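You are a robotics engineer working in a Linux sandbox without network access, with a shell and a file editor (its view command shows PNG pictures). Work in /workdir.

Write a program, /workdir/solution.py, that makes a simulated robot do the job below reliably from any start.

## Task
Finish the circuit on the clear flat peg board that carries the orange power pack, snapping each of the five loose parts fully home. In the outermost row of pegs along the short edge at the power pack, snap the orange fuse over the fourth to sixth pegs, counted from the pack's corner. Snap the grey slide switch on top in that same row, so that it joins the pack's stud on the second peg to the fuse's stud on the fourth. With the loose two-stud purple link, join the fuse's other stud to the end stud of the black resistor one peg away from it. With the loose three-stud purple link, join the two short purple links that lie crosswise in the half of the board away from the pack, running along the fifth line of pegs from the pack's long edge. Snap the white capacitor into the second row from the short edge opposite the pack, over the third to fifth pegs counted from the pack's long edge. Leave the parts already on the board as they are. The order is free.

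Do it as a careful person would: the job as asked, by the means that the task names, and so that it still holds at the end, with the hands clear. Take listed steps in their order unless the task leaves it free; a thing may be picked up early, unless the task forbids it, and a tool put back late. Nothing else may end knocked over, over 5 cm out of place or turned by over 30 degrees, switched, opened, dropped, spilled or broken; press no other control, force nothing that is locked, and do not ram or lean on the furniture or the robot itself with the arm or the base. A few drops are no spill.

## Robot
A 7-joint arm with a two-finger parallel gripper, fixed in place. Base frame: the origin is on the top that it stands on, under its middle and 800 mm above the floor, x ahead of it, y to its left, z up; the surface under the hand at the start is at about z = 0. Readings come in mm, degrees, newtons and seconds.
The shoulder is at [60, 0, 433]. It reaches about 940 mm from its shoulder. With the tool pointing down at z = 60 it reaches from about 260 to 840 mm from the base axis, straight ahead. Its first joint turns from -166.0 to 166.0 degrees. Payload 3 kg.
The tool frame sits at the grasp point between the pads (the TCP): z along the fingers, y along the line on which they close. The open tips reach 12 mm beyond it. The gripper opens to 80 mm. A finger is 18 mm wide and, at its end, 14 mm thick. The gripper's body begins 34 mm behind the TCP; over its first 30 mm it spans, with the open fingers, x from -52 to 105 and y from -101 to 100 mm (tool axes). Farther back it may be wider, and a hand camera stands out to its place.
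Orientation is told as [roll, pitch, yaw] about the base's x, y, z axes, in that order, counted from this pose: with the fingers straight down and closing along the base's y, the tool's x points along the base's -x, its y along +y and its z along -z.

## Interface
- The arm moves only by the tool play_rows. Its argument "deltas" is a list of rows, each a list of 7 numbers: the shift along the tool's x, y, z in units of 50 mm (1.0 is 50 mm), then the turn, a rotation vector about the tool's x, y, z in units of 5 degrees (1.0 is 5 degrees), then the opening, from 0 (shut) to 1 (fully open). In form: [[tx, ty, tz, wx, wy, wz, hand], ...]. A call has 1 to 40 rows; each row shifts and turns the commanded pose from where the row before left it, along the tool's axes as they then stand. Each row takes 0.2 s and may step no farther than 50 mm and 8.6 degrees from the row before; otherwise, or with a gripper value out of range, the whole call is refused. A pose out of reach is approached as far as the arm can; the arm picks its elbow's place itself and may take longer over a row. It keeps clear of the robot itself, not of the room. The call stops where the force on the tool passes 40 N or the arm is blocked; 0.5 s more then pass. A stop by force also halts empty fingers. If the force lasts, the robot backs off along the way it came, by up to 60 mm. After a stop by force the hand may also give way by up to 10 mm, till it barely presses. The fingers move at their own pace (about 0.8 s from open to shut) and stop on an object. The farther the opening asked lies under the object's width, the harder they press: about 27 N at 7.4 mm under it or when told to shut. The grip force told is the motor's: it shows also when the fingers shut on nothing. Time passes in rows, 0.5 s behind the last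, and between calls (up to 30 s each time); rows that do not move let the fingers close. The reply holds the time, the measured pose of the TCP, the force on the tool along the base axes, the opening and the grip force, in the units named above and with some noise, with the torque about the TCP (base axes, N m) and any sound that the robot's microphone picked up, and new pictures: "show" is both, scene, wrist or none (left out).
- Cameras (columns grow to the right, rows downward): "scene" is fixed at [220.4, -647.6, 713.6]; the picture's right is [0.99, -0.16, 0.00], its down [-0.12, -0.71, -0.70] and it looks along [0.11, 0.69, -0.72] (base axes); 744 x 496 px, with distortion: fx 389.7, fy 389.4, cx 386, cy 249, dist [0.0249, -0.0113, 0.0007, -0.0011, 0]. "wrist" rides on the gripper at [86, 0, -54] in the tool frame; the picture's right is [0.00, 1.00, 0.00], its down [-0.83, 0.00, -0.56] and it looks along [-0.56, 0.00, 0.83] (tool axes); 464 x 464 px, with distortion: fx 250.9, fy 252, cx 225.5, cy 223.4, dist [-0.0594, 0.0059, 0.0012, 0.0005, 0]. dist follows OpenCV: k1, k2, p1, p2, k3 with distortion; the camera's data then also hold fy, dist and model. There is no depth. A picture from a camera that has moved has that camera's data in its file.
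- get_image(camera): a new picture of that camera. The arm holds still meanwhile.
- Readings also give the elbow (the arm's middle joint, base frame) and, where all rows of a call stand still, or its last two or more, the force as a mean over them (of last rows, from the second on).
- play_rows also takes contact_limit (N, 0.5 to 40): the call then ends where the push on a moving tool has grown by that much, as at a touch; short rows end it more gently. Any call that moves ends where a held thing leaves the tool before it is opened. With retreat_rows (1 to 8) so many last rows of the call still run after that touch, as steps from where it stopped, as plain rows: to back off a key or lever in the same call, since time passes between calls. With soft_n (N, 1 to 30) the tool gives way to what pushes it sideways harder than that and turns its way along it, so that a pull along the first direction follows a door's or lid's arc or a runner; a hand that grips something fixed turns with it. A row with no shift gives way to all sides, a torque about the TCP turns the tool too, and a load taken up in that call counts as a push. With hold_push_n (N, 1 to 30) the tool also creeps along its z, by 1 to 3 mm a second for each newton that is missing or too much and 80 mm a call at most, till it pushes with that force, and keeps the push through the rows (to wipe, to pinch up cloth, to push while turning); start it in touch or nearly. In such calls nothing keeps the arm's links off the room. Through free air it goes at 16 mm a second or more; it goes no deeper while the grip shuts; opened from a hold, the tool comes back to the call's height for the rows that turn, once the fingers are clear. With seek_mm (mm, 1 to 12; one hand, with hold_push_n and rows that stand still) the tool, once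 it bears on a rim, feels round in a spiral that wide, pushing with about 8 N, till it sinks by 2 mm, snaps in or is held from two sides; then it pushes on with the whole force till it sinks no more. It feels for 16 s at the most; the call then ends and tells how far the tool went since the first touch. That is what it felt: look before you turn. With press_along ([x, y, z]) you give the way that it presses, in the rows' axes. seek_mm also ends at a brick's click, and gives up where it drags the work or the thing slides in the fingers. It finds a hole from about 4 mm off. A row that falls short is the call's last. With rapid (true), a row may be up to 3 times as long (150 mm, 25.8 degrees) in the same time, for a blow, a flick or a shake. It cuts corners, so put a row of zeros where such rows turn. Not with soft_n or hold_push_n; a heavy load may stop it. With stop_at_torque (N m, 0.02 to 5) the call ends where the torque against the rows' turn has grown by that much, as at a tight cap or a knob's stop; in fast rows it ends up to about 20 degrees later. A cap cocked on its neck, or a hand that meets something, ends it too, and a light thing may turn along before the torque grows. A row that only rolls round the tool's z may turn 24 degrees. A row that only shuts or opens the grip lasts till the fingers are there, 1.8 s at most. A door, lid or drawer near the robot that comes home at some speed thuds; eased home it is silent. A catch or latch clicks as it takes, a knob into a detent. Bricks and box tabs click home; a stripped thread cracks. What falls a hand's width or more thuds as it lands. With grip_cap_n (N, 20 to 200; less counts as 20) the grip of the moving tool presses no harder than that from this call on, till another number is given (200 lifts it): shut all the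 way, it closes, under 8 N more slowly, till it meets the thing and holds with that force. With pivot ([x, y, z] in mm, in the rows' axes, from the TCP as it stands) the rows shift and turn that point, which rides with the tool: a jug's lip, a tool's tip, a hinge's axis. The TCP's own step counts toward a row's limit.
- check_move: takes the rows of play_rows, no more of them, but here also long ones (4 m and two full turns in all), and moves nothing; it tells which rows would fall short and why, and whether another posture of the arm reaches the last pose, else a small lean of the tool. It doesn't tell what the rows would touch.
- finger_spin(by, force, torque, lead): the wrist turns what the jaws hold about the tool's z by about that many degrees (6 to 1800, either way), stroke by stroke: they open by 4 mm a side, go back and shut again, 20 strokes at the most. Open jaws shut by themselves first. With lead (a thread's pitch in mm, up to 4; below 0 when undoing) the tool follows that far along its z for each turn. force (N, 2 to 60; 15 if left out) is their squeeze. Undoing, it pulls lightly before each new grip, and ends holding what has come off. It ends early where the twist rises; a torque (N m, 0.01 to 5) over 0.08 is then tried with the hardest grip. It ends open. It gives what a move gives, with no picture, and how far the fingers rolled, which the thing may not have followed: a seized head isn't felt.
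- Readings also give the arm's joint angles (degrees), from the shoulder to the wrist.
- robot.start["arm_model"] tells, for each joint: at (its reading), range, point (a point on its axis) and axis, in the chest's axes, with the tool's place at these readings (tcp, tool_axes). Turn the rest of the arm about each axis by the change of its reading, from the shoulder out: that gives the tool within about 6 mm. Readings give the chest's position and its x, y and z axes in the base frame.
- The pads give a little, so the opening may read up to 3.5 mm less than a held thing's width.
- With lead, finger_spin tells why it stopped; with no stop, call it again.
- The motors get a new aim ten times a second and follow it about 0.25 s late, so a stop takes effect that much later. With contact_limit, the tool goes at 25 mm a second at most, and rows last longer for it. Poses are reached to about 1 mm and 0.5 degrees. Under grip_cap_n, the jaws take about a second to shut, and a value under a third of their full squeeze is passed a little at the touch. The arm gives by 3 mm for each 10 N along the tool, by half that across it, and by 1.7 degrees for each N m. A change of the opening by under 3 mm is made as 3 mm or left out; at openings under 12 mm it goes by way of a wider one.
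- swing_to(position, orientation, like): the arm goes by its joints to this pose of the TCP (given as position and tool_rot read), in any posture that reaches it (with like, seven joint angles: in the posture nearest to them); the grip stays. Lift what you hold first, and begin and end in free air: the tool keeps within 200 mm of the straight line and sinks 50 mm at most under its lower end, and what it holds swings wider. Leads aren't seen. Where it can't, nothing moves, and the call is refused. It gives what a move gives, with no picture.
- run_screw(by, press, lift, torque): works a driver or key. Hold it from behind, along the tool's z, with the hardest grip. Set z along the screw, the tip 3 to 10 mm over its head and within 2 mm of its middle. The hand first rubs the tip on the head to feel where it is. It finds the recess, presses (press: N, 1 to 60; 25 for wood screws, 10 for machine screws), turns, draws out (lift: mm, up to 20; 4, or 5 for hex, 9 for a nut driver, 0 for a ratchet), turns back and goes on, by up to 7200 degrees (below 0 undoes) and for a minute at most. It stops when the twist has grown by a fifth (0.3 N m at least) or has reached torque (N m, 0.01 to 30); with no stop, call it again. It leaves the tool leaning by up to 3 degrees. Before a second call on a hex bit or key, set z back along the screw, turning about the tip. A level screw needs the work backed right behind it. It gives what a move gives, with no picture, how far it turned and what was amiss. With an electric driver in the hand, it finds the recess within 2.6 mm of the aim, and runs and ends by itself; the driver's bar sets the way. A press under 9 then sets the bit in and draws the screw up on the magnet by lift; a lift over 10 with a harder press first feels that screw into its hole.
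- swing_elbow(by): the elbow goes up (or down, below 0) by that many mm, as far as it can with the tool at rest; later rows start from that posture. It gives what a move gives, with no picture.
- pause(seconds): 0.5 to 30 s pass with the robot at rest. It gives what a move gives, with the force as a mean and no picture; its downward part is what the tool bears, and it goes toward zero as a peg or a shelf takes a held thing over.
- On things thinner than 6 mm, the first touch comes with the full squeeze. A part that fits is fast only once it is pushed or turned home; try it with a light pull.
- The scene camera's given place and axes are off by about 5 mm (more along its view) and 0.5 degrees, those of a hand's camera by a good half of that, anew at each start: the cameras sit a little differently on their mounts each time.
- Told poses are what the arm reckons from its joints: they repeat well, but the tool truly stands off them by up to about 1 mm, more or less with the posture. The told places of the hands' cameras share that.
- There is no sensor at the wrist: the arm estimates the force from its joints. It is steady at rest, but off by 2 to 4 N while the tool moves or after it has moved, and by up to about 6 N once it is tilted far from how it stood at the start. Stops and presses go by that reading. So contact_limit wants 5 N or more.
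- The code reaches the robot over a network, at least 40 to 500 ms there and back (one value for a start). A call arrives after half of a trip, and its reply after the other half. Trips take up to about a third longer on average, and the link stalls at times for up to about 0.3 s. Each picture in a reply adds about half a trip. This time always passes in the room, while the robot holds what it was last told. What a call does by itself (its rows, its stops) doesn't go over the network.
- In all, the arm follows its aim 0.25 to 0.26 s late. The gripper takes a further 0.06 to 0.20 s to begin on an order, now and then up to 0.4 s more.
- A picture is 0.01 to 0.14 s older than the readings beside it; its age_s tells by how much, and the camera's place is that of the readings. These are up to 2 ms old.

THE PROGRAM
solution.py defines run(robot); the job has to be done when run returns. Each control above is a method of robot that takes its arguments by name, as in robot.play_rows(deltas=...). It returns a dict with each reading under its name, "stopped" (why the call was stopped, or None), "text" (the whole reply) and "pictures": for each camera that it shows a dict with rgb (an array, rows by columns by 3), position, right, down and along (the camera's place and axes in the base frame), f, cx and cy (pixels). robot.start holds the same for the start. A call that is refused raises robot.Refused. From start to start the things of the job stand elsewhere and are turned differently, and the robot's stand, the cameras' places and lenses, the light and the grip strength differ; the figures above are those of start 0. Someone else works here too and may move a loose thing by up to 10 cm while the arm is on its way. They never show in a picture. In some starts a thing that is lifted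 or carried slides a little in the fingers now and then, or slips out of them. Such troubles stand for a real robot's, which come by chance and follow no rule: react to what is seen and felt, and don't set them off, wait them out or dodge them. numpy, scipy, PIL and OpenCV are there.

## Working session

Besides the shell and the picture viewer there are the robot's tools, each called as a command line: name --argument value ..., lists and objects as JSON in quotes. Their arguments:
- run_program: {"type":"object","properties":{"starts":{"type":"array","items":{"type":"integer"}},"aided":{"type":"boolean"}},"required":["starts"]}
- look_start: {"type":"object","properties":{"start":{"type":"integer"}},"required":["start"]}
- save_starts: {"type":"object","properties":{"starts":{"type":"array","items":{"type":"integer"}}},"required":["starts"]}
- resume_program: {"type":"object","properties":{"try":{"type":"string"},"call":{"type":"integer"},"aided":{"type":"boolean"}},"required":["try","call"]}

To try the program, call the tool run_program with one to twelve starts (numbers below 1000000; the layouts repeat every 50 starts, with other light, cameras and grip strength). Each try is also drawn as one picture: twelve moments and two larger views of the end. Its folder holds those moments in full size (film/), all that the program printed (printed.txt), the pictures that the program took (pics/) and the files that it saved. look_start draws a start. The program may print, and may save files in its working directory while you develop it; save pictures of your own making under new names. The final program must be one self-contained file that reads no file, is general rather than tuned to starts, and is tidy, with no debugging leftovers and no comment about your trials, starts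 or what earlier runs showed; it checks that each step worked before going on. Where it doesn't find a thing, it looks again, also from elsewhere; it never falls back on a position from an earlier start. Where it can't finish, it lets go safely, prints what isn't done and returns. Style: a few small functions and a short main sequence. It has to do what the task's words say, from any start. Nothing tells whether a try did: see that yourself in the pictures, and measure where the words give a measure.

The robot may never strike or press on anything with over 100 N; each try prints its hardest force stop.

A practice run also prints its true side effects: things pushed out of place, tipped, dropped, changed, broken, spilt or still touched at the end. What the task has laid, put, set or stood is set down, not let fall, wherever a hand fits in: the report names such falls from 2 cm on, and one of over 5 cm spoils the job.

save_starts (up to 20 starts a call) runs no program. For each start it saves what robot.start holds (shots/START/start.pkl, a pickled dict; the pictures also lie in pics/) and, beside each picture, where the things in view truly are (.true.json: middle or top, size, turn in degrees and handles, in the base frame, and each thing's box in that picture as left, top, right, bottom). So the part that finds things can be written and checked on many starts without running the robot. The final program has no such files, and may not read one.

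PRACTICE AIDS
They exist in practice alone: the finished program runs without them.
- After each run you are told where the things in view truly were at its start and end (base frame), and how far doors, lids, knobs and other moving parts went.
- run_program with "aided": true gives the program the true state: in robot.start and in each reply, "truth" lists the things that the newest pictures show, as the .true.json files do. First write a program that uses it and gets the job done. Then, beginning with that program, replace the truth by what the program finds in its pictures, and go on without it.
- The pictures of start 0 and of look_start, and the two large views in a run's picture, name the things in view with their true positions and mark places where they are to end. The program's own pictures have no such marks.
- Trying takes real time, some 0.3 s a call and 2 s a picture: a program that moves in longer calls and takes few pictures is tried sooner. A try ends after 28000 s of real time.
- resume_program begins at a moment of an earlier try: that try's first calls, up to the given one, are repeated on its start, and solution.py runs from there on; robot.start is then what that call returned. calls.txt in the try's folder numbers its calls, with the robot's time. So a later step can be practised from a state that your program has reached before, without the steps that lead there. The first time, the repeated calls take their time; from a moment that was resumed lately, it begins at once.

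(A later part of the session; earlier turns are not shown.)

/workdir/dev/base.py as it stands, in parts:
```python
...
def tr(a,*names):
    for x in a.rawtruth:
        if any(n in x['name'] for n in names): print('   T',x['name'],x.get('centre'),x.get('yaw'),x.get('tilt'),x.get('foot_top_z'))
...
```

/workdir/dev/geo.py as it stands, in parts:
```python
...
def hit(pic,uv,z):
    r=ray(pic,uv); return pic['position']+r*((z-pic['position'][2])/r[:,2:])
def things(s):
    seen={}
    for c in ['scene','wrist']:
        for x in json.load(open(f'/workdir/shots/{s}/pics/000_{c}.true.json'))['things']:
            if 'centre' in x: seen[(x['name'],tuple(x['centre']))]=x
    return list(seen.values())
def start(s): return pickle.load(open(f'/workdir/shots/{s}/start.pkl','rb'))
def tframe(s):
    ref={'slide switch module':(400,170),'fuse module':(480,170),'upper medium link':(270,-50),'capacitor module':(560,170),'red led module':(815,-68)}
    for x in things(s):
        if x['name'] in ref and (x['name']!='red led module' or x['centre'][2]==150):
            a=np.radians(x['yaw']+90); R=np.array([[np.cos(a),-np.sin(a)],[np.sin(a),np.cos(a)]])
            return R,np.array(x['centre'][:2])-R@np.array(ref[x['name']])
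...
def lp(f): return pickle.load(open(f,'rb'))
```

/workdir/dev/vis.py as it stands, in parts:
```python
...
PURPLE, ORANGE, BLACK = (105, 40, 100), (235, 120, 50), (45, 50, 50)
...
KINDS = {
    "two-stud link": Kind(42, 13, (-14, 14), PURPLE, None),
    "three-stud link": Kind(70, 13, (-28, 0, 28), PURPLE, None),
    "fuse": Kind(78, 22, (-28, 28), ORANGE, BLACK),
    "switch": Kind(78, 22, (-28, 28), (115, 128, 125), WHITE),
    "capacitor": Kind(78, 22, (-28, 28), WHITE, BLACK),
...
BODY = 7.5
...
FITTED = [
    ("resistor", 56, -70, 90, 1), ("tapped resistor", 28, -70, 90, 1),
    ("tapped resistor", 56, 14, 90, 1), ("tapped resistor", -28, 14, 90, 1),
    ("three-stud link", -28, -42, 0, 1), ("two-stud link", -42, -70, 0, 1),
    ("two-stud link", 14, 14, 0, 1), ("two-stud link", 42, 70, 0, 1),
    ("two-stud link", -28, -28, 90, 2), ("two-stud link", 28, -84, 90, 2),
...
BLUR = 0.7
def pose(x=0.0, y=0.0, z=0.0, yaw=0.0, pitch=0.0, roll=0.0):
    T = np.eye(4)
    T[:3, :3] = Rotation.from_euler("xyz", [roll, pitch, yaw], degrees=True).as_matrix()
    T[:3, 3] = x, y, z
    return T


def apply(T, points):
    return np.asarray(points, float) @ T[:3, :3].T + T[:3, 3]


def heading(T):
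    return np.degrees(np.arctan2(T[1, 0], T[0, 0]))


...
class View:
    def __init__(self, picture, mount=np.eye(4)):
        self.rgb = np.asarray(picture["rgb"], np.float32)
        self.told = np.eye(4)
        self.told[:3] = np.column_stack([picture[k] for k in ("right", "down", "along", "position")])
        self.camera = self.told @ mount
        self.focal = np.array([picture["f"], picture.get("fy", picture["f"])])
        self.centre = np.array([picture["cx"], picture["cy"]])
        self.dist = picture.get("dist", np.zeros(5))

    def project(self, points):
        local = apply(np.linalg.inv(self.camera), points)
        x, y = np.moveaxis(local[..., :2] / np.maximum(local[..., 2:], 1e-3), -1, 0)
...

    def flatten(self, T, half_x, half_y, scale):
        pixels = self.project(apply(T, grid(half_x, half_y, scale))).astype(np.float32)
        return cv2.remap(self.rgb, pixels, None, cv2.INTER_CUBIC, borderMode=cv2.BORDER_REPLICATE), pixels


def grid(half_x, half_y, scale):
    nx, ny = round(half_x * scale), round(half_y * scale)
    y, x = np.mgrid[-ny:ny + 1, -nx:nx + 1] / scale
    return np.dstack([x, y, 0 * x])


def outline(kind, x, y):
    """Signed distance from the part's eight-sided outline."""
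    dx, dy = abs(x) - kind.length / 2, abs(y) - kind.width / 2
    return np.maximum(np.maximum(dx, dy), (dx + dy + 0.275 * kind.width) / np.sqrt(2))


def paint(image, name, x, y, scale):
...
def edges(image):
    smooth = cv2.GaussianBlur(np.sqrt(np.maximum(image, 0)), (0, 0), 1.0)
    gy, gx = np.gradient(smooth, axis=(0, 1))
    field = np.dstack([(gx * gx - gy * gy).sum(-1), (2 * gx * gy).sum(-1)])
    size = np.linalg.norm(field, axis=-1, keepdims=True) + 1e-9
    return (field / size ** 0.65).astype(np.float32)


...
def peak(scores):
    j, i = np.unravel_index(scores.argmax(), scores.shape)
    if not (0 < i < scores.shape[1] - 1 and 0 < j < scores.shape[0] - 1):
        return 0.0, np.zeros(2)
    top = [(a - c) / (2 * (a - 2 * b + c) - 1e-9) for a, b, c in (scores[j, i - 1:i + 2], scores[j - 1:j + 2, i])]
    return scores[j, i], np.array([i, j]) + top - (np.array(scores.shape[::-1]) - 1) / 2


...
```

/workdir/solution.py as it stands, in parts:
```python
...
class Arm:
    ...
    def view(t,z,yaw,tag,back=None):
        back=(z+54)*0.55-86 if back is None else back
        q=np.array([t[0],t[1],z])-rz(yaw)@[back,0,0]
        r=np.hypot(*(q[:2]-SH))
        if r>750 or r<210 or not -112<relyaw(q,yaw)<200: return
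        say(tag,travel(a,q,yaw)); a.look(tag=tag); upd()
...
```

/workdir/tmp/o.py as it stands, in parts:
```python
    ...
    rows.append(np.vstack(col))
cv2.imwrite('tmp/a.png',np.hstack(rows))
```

```bash
cd /workdir; cat >> dev/vis.py <<'E'


COARSE = 0.5


def tones(image):
    """Brightness and two colour contrasts, free of exposure and colour cast but for an offset."""
    r, g, b = np.moveaxis(np.log(np.maximum(image, 0) + 20), -1, 0)
    return np.dstack([(r + g + b) / 3, 2.5 * ((r + b) / 2 - g), 1.5 * (r - b)]).astype(np.float32)


@lru_cache(None)
def pattern(name, yaw, ground):
    half = 130 if name == "board" else KINDS[name].length / 2 + 12
    points = grid(half, half, 2 * COARSE)
    x, y, _ = np.moveaxis(apply(pose(yaw=-yaw), points), -1, 0)
    image = np.full(points.shape, ground, np.float32)
    if name == "board":
        image[(abs(x + 70) < 23) & (y > -136) & (y < -88) | (abs(x + 81) < 12) & (abs(y + 86) < 26)] = ORANGE
        for part, *place, turn, _ in FITTED:
            u, v, _ = np.moveaxis(apply(np.linalg.inv(pose(*place, yaw=turn + yaw) if 0 else pose(yaw=yaw) @ pose(*place, yaw=turn)), points), -1, 0)
            paint(image, part, u, v, 2 * COARSE)
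        inside = (abs(x) < 100) & (abs(y + 15) < 125)
    else:
        paint(image, name, x, y, 2 * COARSE)
        if name == "switch":
            image[(abs(x) < 9) & (abs(y) < 4.5)] = 25
        if name == "capacitor":
            image[(abs(x) < 20) & (abs(y) < 2)] = 150
        inside = outline(KINDS[name], x, y) < 11
    image = tones(cv2.GaussianBlur(image, (0, 0), 1.5))[::2, ::2]
    mask = inside[::2, ::2]
    image = (image - image[mask].mean(0)) * mask[..., None]
    return image / np.linalg.norm(image), mask.astype(np.float32)


def spot(view, name, near=None):
    """Likely poses of the thing in a view, best first, each with its score."""
    T = pose(*(view.camera[:2, 3] if near is None else near), z=12 if name == "board" else 5)
    half = 1100 if near is None else 220
    flat, pixels = view.flatten(T, half, half, COARSE)
    size = np.array(view.rgb.shape[1::-1])
    detail = np.sqrt(abs(np.linalg.det(np.stack(np.gradient(pixels, axis=(0, 1)), -1)))) * COARSE
    valid = ((pixels > 0) & (pixels < size - 1)).all(-1) & (detail > 0.15) & (detail < 10)
    valid &= np.linalg.norm(apply(T, grid(half, half, COARSE))[..., :2] - [60, 0], axis=-1) < 1150
    if not valid.any():
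        return []
    left, top, w, h = cv2.boundingRect(valid.astype(np.uint8))
    image, valid = tones(flat[top:top + h, left:left + w]), valid[top:top + h, left:left + w]
    image -= np.median(image[valid], 0)
    image *= valid[..., None]
    best, turn = np.zeros(valid.shape), np.zeros(valid.shape)
    for yaw in range(0, 360, 6) if name == "board" else range(0, 180, 10):
        for ground in (135, 330) if name == "capacitor" else (150,):
            model, mask = pattern(name, yaw, ground)
            mean = cv2.filter2D(np.dstack([image, (image ** 2).sum(-1)]), -1, mask / mask.sum(), borderType=0)
            spread = np.maximum(mean[..., 3] - (mean[..., :3] ** 2).sum(-1), 0) + 0.06 ** 2
            score = sum(cv2.filter2D(image[..., c], -1, model[..., c], borderType=0) for c in range(3)) / np.sqrt(spread * mask.sum())
            turn[score > best] = yaw
            best = np.maximum(best, score)
    rows, columns = np.nonzero((best == cv2.dilate(best, np.ones((21, 21)))) & (best > 0.3) & valid)
    hits = [(best[j, i], T @ pose((i + left) / COARSE - half, (j + top) / COARSE - half, yaw=turn[j, i]))
            for j, i in zip(rows, columns)]
    return sorted(hits, key=lambda hit: -hit[0])
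E
cat > tmp/co.py <<'E'
import sys,glob,pickle,time; sys.path.insert(0,'dev')
from vis import *
import geo
REF={'three-stud link':(270,-50),'two-stud link':(270,70),'switch':(400,170),'fuse':(480,170),'capacitor':(560,170)}
def truth(s):
    R,t=geo.tframe(s); d={n:R@np.array(p)+t for n,p in REF.items()}
    d['board']=np.array([x for x in geo.things(s) if x['name']=='circuit board'][0]['centre'][:2]); return d
def ev(s,tag,pic,names):
    v=View(pic); tr=truth(s); line=f'{s:2d} {tag:9s}'
    for n in names:
        uv=v.project([*tr[n],5]); H,W=v.rgb.shape[:2]
        vis=0<uv[0]<W and 0<uv[1]<(H if W>H else 410)
        hits=spot(v,n)
        g=[h[0] for h in hits if np.linalg.norm(h[1][:2,3]-tr[n])<28]; b=[h[0] for h in hits if np.linalg.norm(h[1][:2,3]-tr[n])>=28]
        line+=f" | {n[:5]} {(f'{max(g+[0]):.2f}' if vis else ' -  ')} {max(b+[0]):.2f}"
    print(line,flush=True)
if __name__=='__main__':
    names=['board']+list(REF)
    t=time.time()
    if sys.argv[1]=='scene':
        for s in range(20): ev(s,'scene',geo.start(s)['pictures']['scene'],names)
    else:
        for s in (2,7,13,15):
            for f in sorted(glob.glob(f'runs/006_start{s}/v*.pkl')):
                if any(k in f for k in sys.argv[2:]): ev(s,f.split('_')[-1][:-4],geo.lp(f)['pic'],names)
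    print(time.time()-t)
E
(OMP_NUM_THREADS=1 timeout 550 python3 tmp/co.py scene > tmp/s.txt &  OMP_NUM_THREADS=1 timeout 550 python3 tmp/co.py w around high > tmp/w.txt; wait); cat tmp/s.txt tmp/w.txt
```

```text
 0 scene     | board 0.70 0.60 | three 0.46 0.40 | two-s 0.49 0.61 | switc 0.80 0.56 | fuse 0.87 0.58 | capac 0.85 0.80
 1 scene     | board 0.70 0.60 | three 0.67 0.57 | two-s 0.56 0.57 | switc 0.69 0.62 | fuse 0.75 0.64 | capac 0.53 0.71
 2 scene     | board 0.70 0.59 | three 0.62 0.59 | two-s 0.58 0.70 | switc 0.80 0.64 | fuse 0.89 0.59 | capac 0.84 0.79
 3 scene     | board 0.71 0.60 | three 0.62 0.50 | two-s 0.58 0.63 | switc 0.74 0.52 | fuse 0.77 0.66 | capac 0.00 0.74
 4 scene     | board 0.65 0.52 | three 0.51 0.64 | two-s 0.50 0.65 | switc 0.72 0.72 | fuse 0.85 0.61 | capac 0.00 0.66
 5 scene     | board 0.47 0.51 | three 0.61 0.66 | two-s 0.64 0.70 | switc 0.79 0.63 | fuse 0.91 0.63 | capac 0.83 0.69
 6 scene     | board 0.00 0.54 | three 0.00 0.52 | two-s 0.35 0.56 | switc 0.00 0.73 | fuse 0.00 0.69 | capac 0.00 0.81
 7 scene     | board 0.70 0.62 | three 0.64 0.55 | two-s 0.67 0.64 | switc 0.78 0.53 | fuse 0.93 0.60 | capac 0.82 0.71
 8 scene     | board 0.00 0.50 | three 0.54 0.60 | two-s 0.50 0.62 | switc 0.74 0.61 | fuse 0.91 0.65 | capac 0.66 0.66
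 9 scene     | board 0.59 0.58 | three 0.61 0.51 | two-s 0.65 0.55 | switc 0.77 0.74 | fuse 0.91 0.60 | capac 0.82 0.85
10 scene     | board 0.66 0.62 | three 0.54 0.48 | two-s 0.52 0.64 | switc 0.78 0.65 | fuse 0.88 0.64 | capac 0.80 0.79
11 scene     | board 0.75 0.58 | three 0.70 0.62 | two-s 0.64 0.68 | switc 0.76 0.57 | fuse 0.45 0.63 | capac 0.00 0.72
12 scene     | board 0.72 0.56 | three 0.66 0.55 | two-s 0.70 0.64 | switc 0.81 0.74 | fuse 0.91 0.64 | capac 0.82 0.70
13 scene     | board 0.59 0.49 | three 0.62 0.56 | two-s 0.49 0.71 | switc 0.77 0.67 | fuse 0.89 0.66 | capac 0.00 0.73
14 scene     | board 0.74 0.67 | three 0.62 0.54 | two-s 0.64 0.61 | switc 0.71 0.63 | fuse 0.76 0.62 | capac 0.76 0.72
15 scene     | board 0.53 0.53 | three 0.50 0.45 | two-s 0.51 0.56 | switc 0.81 0.64 | fuse 0.87 0.60 | capac 0.72 0.74
16 scene     | board 0.67 0.56 | three 0.74 0.58 | two-s 0.71 0.66 | switc 0.77 0.78 | fuse 0.93 0.58 | capac 0.84 0.76
17 scene     | board 0.66 0.54 | three 0.47 0.54 | two-s 0.48 0.69 | switc 0.78 0.75 | fuse 0.91 0.55 | capac 0.84 0.72
18 scene     | board 0.63 0.57 | three 0.58 0.56 | two-s 0.56 0.59 | switc 0.81 0.68 | fuse 0.88 0.55 | capac 0.75 0.65
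19 scene     | board 0.68 0.60 | three 0.71 0.51 | two-s 0.72 0.61 | switc 0.81 0.70 | fuse 0.88 0.54 | capac 0.87 0.78
528.0441989898682
 2 around    | board 0.43 0.52 | three 0.65 0.51 | two-s 0.71 0.54 | switc 0.80 0.54 | fuse 0.93 0.49 | capac 0.87 0.74
 2 around    | board  -   0.48 | three  -   0.00 | two-s  -   0.00 | switc 0.59 0.48 | fuse 0.93 0.00 | capac 0.00 0.73
 2 around    | board  -   0.37 | three  -   0.45 | two-s 0.64 0.38 | switc  -   0.41 | fuse  -   0.59 | capac  -   0.62
 2 around    | board  -   0.54 | three 0.63 0.48 | two-s 0.66 0.53 | switc 0.80 0.72 | fuse 0.94 0.46 | capac 0.83 0.69
 2 high      | board 0.70 0.43 | three  -   0.65 | two-s  -   0.78 | switc  -   0.49 | fuse  -   0.47 | capac  -   0.70
 7 around    | board 0.66 0.58 | three 0.70 0.52 | two-s 0.71 0.62 | switc 0.78 0.61 | fuse 0.90 0.61 | capac 0.85 0.70
 7 around    | board  -   0.48 | three  -   0.00 | two-s  -   0.00 | switc 0.68 0.52 | fuse 0.92 0.00 | capac  -   0.71
 7 around    | board  -   0.00 | three  -   0.49 | two-s 0.67 0.44 | switc  -   0.45 | fuse  -   0.44 | capac  -   0.58
 7 around    | board 0.00 0.46 | three 0.71 0.51 | two-s 0.72 0.58 | switc 0.78 0.75 | fuse 0.94 0.71 | capac  -   0.69
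 7 high      | board 0.69 0.61 | three 0.59 0.63 | two-s 0.52 0.63 | switc 0.69 0.52 | fuse 0.89 0.56 | capac 0.81 0.72
13 around    | board  -   0.34 | three  -   0.40 | two-s  -   0.41 | switc  -   0.52 | fuse  -   0.62 | capac  -   0.73
13 around    | board 0.65 0.51 | three 0.75 0.50 | two-s  -   0.69 | switc  -   0.59 | fuse  -   0.48 | capac  -   0.71
13 around    | board 0.58 0.55 | three 0.76 0.57 | two-s 0.71 0.64 | switc 0.34 0.53 | fuse 0.81 0.49 | capac 0.83 0.72
13 around    | board  -   0.49 | three 0.67 0.43 | two-s 0.62 0.58 | switc 0.70 0.57 | fuse  -   0.57 | capac  -   0.65
13 high      | board 0.65 0.44 | three  -   0.63 | two-s  -   0.79 | switc  -   0.49 | fuse  -   0.47 | capac  -   0.69
15 around    | board 0.53 0.62 | three 0.63 0.48 | two-s 0.69 0.55 | switc 0.73 0.63 | fuse 0.89 0.57 | capac 0.82 0.71
15 around    | board  -   0.48 | three  -   0.00 | two-s  -   0.34 | switc 0.68 0.47 | fuse 0.90 0.32 | capac 0.83 0.71
15 around    | board  -   0.40 | three  -   0.44 | two-s 0.57 0.00 | switc 0.67 0.47 | fuse 0.86 0.35 | capac  -   0.70
15 around    | board  -   0.44 | three 0.42 0.43 | two-s 0.52 0.57 | switc 0.76 0.51 | fuse 0.83 0.47 | capac 0.72 0.69
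15 high      | board 0.73 0.54 | three  -   0.61 | two-s  -   0.81 | switc  -   0.46 | fuse  -   0.57 | capac  -   0.70
404.44258308410645
```

```bash
cd /workdir; python3 - <<'E'
s=open('dev/vis.py').read()
a=s.index('COARSE = 0.5')
s=s[:a]+'''def tones(image, scale, wide):
    """Local contrast in brightness and in two hues, free of exposure, shadow and colour cast."""
    r, g, b = np.moveaxis(np.log(np.maximum(image, 0) + 20), -1, 0)
    tone = np.dstack([(r + g + b) / 3, HUE[0] * ((r + b) / 2 - g), HUE[1] * (r - b)]).astype(np.float32)
    return cv2.GaussianBlur(tone, (0, 0), SM) - cv2.GaussianBlur(tone, (0, 0), wide * scale)

HUE=(3.0,1.5); SM=0.6; WIDE=(9,18); SOFT=1.3; FLOOR=0.04; RING=10


def coarse(name):
    return (0.25, WIDE[1], 150) if name == "board" else (0.5, WIDE[0], 60)


@lru_cache(None)
def pattern(name, yaw, ground):
    scale, wide, half = coarse(name)
    points = apply(pose(yaw=-yaw), grid(round(half * scale) / scale, round(half * scale) / scale, 1))
    x, y, _ = np.moveaxis(points, -1, 0)
    image = np.full(points.shape, ground, np.float32)
    if name == "board":
        image[(abs(x + 70) < 23) & (abs(y + 112) < 24) | (abs(x + 81) < 12) & (abs(y + 86) < 26)] = ORANGE
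        for part, *place, turn, _ in FITTED:
            paint(image, part, *np.moveaxis(apply(np.linalg.inv(pose(*place, yaw=turn)), points), -1, 0)[:2], 1)
        inside = (abs(x) < 100) & (abs(y + 20) < 125)
    else:
        paint(image, name, x, y, 1)
        if name == "switch":
            image[(abs(x) < 9) & (abs(y) < 4.5)] = 25
        if name == "capacitor":
            image[(abs(x) < 20) & (abs(y) < 2)] = 150
        inside = outline(KINDS[name], x, y) < RING
    step = round(1 / scale)
    mask = inside[::step, ::step].astype(np.float32)
    image = tones(cv2.GaussianBlur(image, (0, 0), SOFT)[::step, ::step], scale, wide) * mask[..., None]
    return image / np.linalg.norm(image), mask


def spot(view, name, near=None):
    """Likely poses of the thing in a view, best first, each with its score."""
    scale, wide, _ = coarse(name)
    T = pose(*(view.camera[:2, 3] if near is None else near), z=12 if name == "board" else 5)
    half = 1000 if near is None else 240
    flat, pixels = view.flatten(T, half, half, scale)
    detail = np.sqrt(abs(np.linalg.det(np.stack(np.gradient(pixels, axis=(0, 1)), -1)))) * scale
    valid = ((pixels > 0) & (pixels < np.array(view.rgb.shape[1::-1]) - 1)).all(-1) & (detail > 0.6 * scale) & (detail < 10)
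    if not valid.any():
        return []
    left, top, w, h = cv2.boundingRect(valid.astype(np.uint8))
    valid = valid[top:top + h, left:left + w]
    image = tones(flat[top:top + h, left:left + w], scale, wide) * valid[..., None]
    energy = (image ** 2).sum(-1) + FLOOR ** 2
    best, turn = np.zeros(valid.shape), np.zeros(valid.shape)
    for yaw in range(0, 360, 5) if name == "board" else range(0, 180, 10):
        for ground in (135, 330) if name == "capacitor" else (150,):
            model, mask = pattern(name, yaw, ground)
            score = sum(cv2.filter2D(image[..., c], -1, model[..., c], borderType=0) for c in range(3))
            score /= np.sqrt(cv2.filter2D(energy, -1, mask))
            turn[score > best] = yaw
            best = np.maximum(best, score)
    rows, columns = np.nonzero((best == cv2.dilate(best, np.ones((21, 21)))) & (best > 0.3) & valid)
    hits = [(best[j, i], T @ pose((i + left) / scale - half, (j + top) / scale - half, yaw=turn[j, i]))
            for j, i in zip(rows, columns)]
    return sorted(hits, key=lambda hit: -hit[0])
'''
open('dev/vis.py','w').write(s)
E
cat > tmp/co.py <<'E'
import sys,glob,pickle,time; sys.path.insert(0,'dev')
from vis import *
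import geo
cv2.setNumThreads(1)
REF={'three-stud link':(270,-50),'two-stud link':(270,70),'switch':(400,170),'fuse':(480,170),'capacitor':(560,170)}
def truth(s):
    R,t=geo.tframe(s); d={n:R@np.array(p)+t for n,p in REF.items()}
    d['board']=np.array([x for x in geo.things(s) if x['name']=='circuit board'][0]['centre'][:2]); return d
def ev(job):
    s,tag,pic=job
    v=View(pic); tr=truth(s); out=[]
    for n in ['board']+list(REF):
        uv=v.project(np.array([[*tr[n],5],[tr[n][0]+1,tr[n][1],5],[tr[n][0],tr[n][1]+1,5]])); H,W=v.rgb.shape[:2]
        det=np.sqrt(abs(np.linalg.det(uv[1:]-uv[0]))); uv=uv[0]
        vis=15<uv[0]<W-15 and 15<uv[1]<(H-15 if W>H else 400)
        hits=spot(v,n)
        g=[h for h in hits if np.linalg.norm(h[1][:2,3]-tr[n])<28]
        if vis: out.append((n,True,g[0][0] if g else 0,det,s,tag,v.flatten(g[0][1] if g else pose(*tr[n],5),*((150,150,.4) if n=='board' else (60,60,1)))[0]))
        for h in [h for h in hits if np.linalg.norm(h[1][:2,3]-tr[n])>=28][:2]:
            out.append((n,False,h[0],0,s,tag,v.flatten(h[1],*((150,150,.4) if n=='board' else (60,60,1)))[0]))
    return out
if __name__=='__main__':
    from multiprocessing import Pool
    t=time.time()
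    jobs=[(s,'scene',geo.start(s)['pictures']['scene']) for s in range(0,20,2)]
    for s in (2,3,7,9,13,15):
        for f in sorted(glob.glob(f'runs/006_start{s}/v*.pkl')):
            if any(k in f for k in ('around','high','part150')): jobs.append((s,f.split('_')[-1][:-4],geo.lp(f)['pic']))
    R=sum(Pool(2).map(ev,jobs),[])
    pickle.dump(R,open('tmp/co.pkl','wb'))
    rows=[]
    for n in ['board']+list(REF):
        for ok in (True,False):
            L=sorted([r for r in R if r[0]==n and r[1]==ok and (not ok or r[3]>0.4)],key=lambda r:r[2]*(1 if ok else -1))
            print(n,ok,len(L),np.percentile([r[2] for r in L],[0,10,25,50,75,90,100]).round(2))
            ims=[]
            for r in L[:13]:
                im=np.ascontiguousarray(np.clip(r[6],0,255)[:,:,::-1]).astype(np.uint8); cv2.putText(im,f'{r[2]:.2f} {r[4]}{r[5][0]}',(2,12),0,.45,(0,255,0) if ok else (0,0,255),1); ims.append(im)
            ims+=[ims[0]*0]*(13-len(ims)); rows.append(np.hstack(ims))
    cv2.imwrite('tmp/a.png',np.vstack(rows))
    print(time.time()-t,len(jobs))
E
OMP_NUM_THREADS=1 timeout 570 python3 tmp/co.py
```

```text
board True 19 [0.32 0.41 0.48 0.58 0.67 0.69 0.71]
board False 65 [0.3  0.3  0.31 0.32 0.34 0.35 0.4 ]
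three-stud link True 21 [0.44 0.62 0.65 0.72 0.76 0.77 0.82]
three-stud link False 105 [0.3  0.38 0.45 0.52 0.58 0.63 0.68]
two-stud link True 29 [0.5  0.6  0.67 0.7  0.75 0.81 0.85]
two-stud link False 111 [0.3  0.36 0.43 0.59 0.67 0.73 0.85]
switch True 39 [0.39 0.66 0.7  0.72 0.75 0.77 0.8 ]
switch False 130 [0.42 0.45 0.47 0.5  0.54 0.61 0.77]
fuse True 45 [0.   0.76 0.79 0.82 0.9  0.91 0.93]
fuse False 62 [0.3  0.32 0.32 0.37 0.44 0.5  0.54]
capacitor True 39 [0.   0.57 0.73 0.76 0.82 0.85 0.87]
capacitor False 130 [0.55 0.59 0.61 0.63 0.65 0.68 0.75]
207.79359579086304 65
```

View /workdir/tmp/a.png

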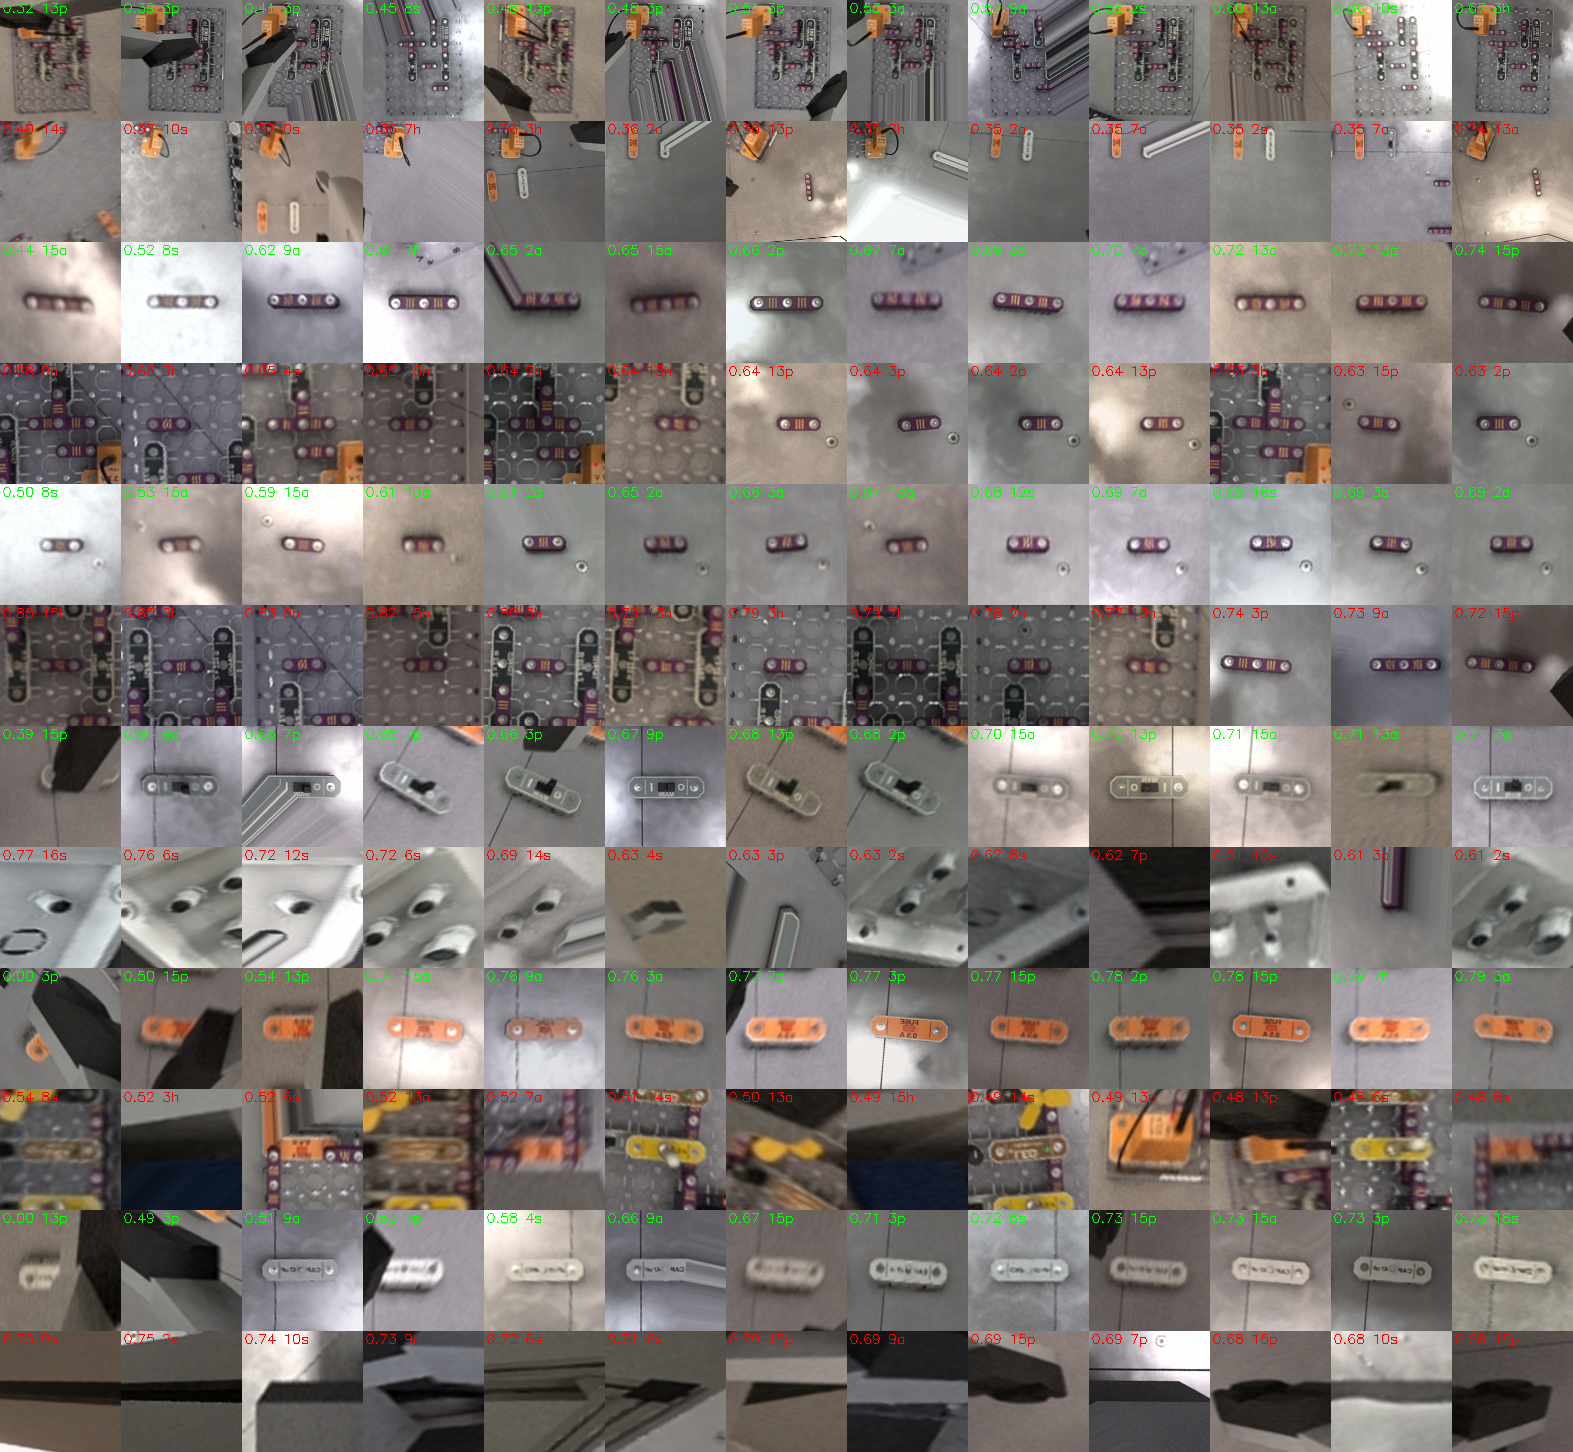

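```bash
cd /workdir; python3 - <<'E'
s=open('dev/vis.py').read()
s=s.replace("valid = ((pixels > 0) & (pixels < np.array(view.rgb.shape[1::-1]) - 1)).all(-1)","valid = view.shows(pixels)")
s=s.replace('''    def flatten(self''','''    def shows(self, pixels):
        return ((pixels > 2) & (pixels < self.clear)).all(-1)

    def flatten(self''')
s=s.replace('''        self.dist = picture.get("dist", np.zeros(5))
''','''        self.dist = picture.get("dist", np.zeros(5))
        self.clear = np.array(self.rgb.shape[1::-1]) - 3
        if self.rgb.shape[0]==self.rgb.shape[1]: self.clear[1]=self.centre[1]+0.24*self.focal[1]
''')
s+='''

def shape_fit(view, name, T):
    """Turn and shift T till the part's edges match best; gives the match and the pose."""
    kind = KINDS[name]
    T = pose(*T[:2, 3], BODY, heading(T))
    pixels = view.project(apply(T, [[0, 0, 0], [1, 0, 0], [0, 1, 0]]))
    blur = np.minimum(BLUR * 2 / (np.linalg.norm(pixels[1:] - pixels[0], axis=1) + 1e-6), 8)
    x, y, _ = np.moveaxis(grid(kind.length / 2 + 7, kind.width / 2 + 7, 2), -1, 0)
    image = np.full(x.shape + (3,), GR, np.float32)
    paint(image, name, x, y, 2)
    model = edges(cv2.GaussianBlur(image, (0, 0), blur[0], sigmaY=blur[1]))
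    fits = []
    for yaw in range(-33, 34, 3):
        turned = T @ pose(yaw=yaw)
        seen = edges(view.flatten(turned, kind.length / 2 + 17, kind.width / 2 + 14, 2)[0])
        score, shift = peak(cv2.matchTemplate(seen, model, cv2.TM_CCORR_NORMED))
        fits.append((score, turned @ pose(*shift / 2)))
    return max(fits, key=lambda fit: fit[0])
GR=100
'''
open('dev/vis.py','w').write(s)
E
cat > tmp/co.py <<'E'
import sys,glob,pickle,time; sys.path.insert(0,'dev')
from vis import *
import geo
cv2.setNumThreads(1)
REF={'three-stud link':(270,-50),'two-stud link':(270,70),'switch':(400,170),'fuse':(480,170),'capacitor':(560,170)}
def truth(s):
    R,t=geo.tframe(s); d={n:R@np.array(p)+t for n,p in REF.items()}
    b=[x for x in geo.things(s) if x['name']=='circuit board'][0]
    return d,pose(*b['centre'][:2],0,b['yaw'])
def ev(job):
    s,tag,pic=job
    v=View(pic); tr,B=truth(s); out=[]
    for n in list(REF):
        uv=v.project(np.array([[*tr[n],5],[tr[n][0]+1,tr[n][1],5],[tr[n][0],tr[n][1]+1,5]])); H,W=v.rgb.shape[:2]
        det=np.sqrt(abs(np.linalg.det(uv[1:]-uv[0]))); uv=uv[0]
        vis=20<uv[0]<W-20 and 20<uv[1]<270
        hits=[h for h in spot(v,n) if not (abs(apply(np.linalg.inv(B),h[1][:3,3])[:2])<[97,139]).all()][:4]
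        g=[h for h in hits if np.linalg.norm(h[1][:2,3]-tr[n])<28]
        for h in hits:
            ok=np.linalg.norm(h[1][:2,3]-tr[n])<28
            if ok and not vis: continue
            e,T=shape_fit(v,n,h[1])
            other=any(np.linalg.norm(h[1][:2,3]-p)<30 for p in tr.values())
            out.append((n,ok,h[0],det,s,tag,v.flatten(T,60,60,1)[0],e,other))
        if vis and not g: out.append((n,True,0,det,s,tag,v.flatten(pose(*tr[n],5),60,60,1)[0],0,True))
    return out
if __name__=='__main__':
    from multiprocessing import Pool
    t=time.time()
    jobs=[]
    for s in (2,3,7,9,13,15):
        for f in sorted(glob.glob(f'runs/006_start{s}/v*.pkl')):
            if any(k in f for k in ('around','high','part150','mid')): jobs.append((s,f.split('_')[-1][:-4],geo.lp(f)['pic']))
    jobs+=[(s,'w',geo.start(s)['pictures']['wrist']) for s in range(20)]
    R=sum(Pool(2).map(ev,jobs),[])
    pickle.dump(R,open('tmp/co.pkl','wb'))
    rows=[]; plots=[]
    for n in list(REF):
        pl=np.full((313,314,3),255,np.uint8)
        for g in np.arange(.1,1,.1): cv2.line(pl,(int(g*313),0),(int(g*313),313),(220,220,220)); cv2.line(pl,(0,int(g*313)),(313,int(g*313)),(220,220,220))
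        for r in R:
            if r[0]==n: cv2.circle(pl,(int(r[2]*313),int(313-r[7]*313)),2,((0,160,0) if r[3]>.45 else (200,200,0)) if r[1] else (255,0,255) if r[8] else (0,0,255),-1)
        cv2.putText(pl,n,(2,12),0,.45,(0,0,0)); plots.append(pl)
        for ok in (True,False):
            L=sorted([r for r in R if r[0]==n and r[1]==ok and (not ok or r[3]>0.4)],key=lambda r:(r[2]+r[7])*(1 if ok else -1))
            ims=[]
            for r in L[:13]:
                im=np.ascontiguousarray(np.clip(r[6],0,255)[:,:,::-1]).astype(np.uint8); cv2.putText(im,f'{r[2]:.2f} {r[7]:.2f} {r[4]}{r[5][0]}',(2,12),0,.45,(0,255,0) if ok else (0,0,255),1); ims.append(im[:95])
            ims+=[ims[0]*0]*(13-len(ims)); rows.append(np.hstack(ims))
    cv2.imwrite('tmp/a.png',np.vstack([r[:,:1570] for r in rows]+[np.hstack(plots)]))
    print(time.time()-t,len(jobs))
E
OMP_NUM_THREADS=1 timeout 570 python3 tmp/co.py
```

```text
187.86794424057007 98
```

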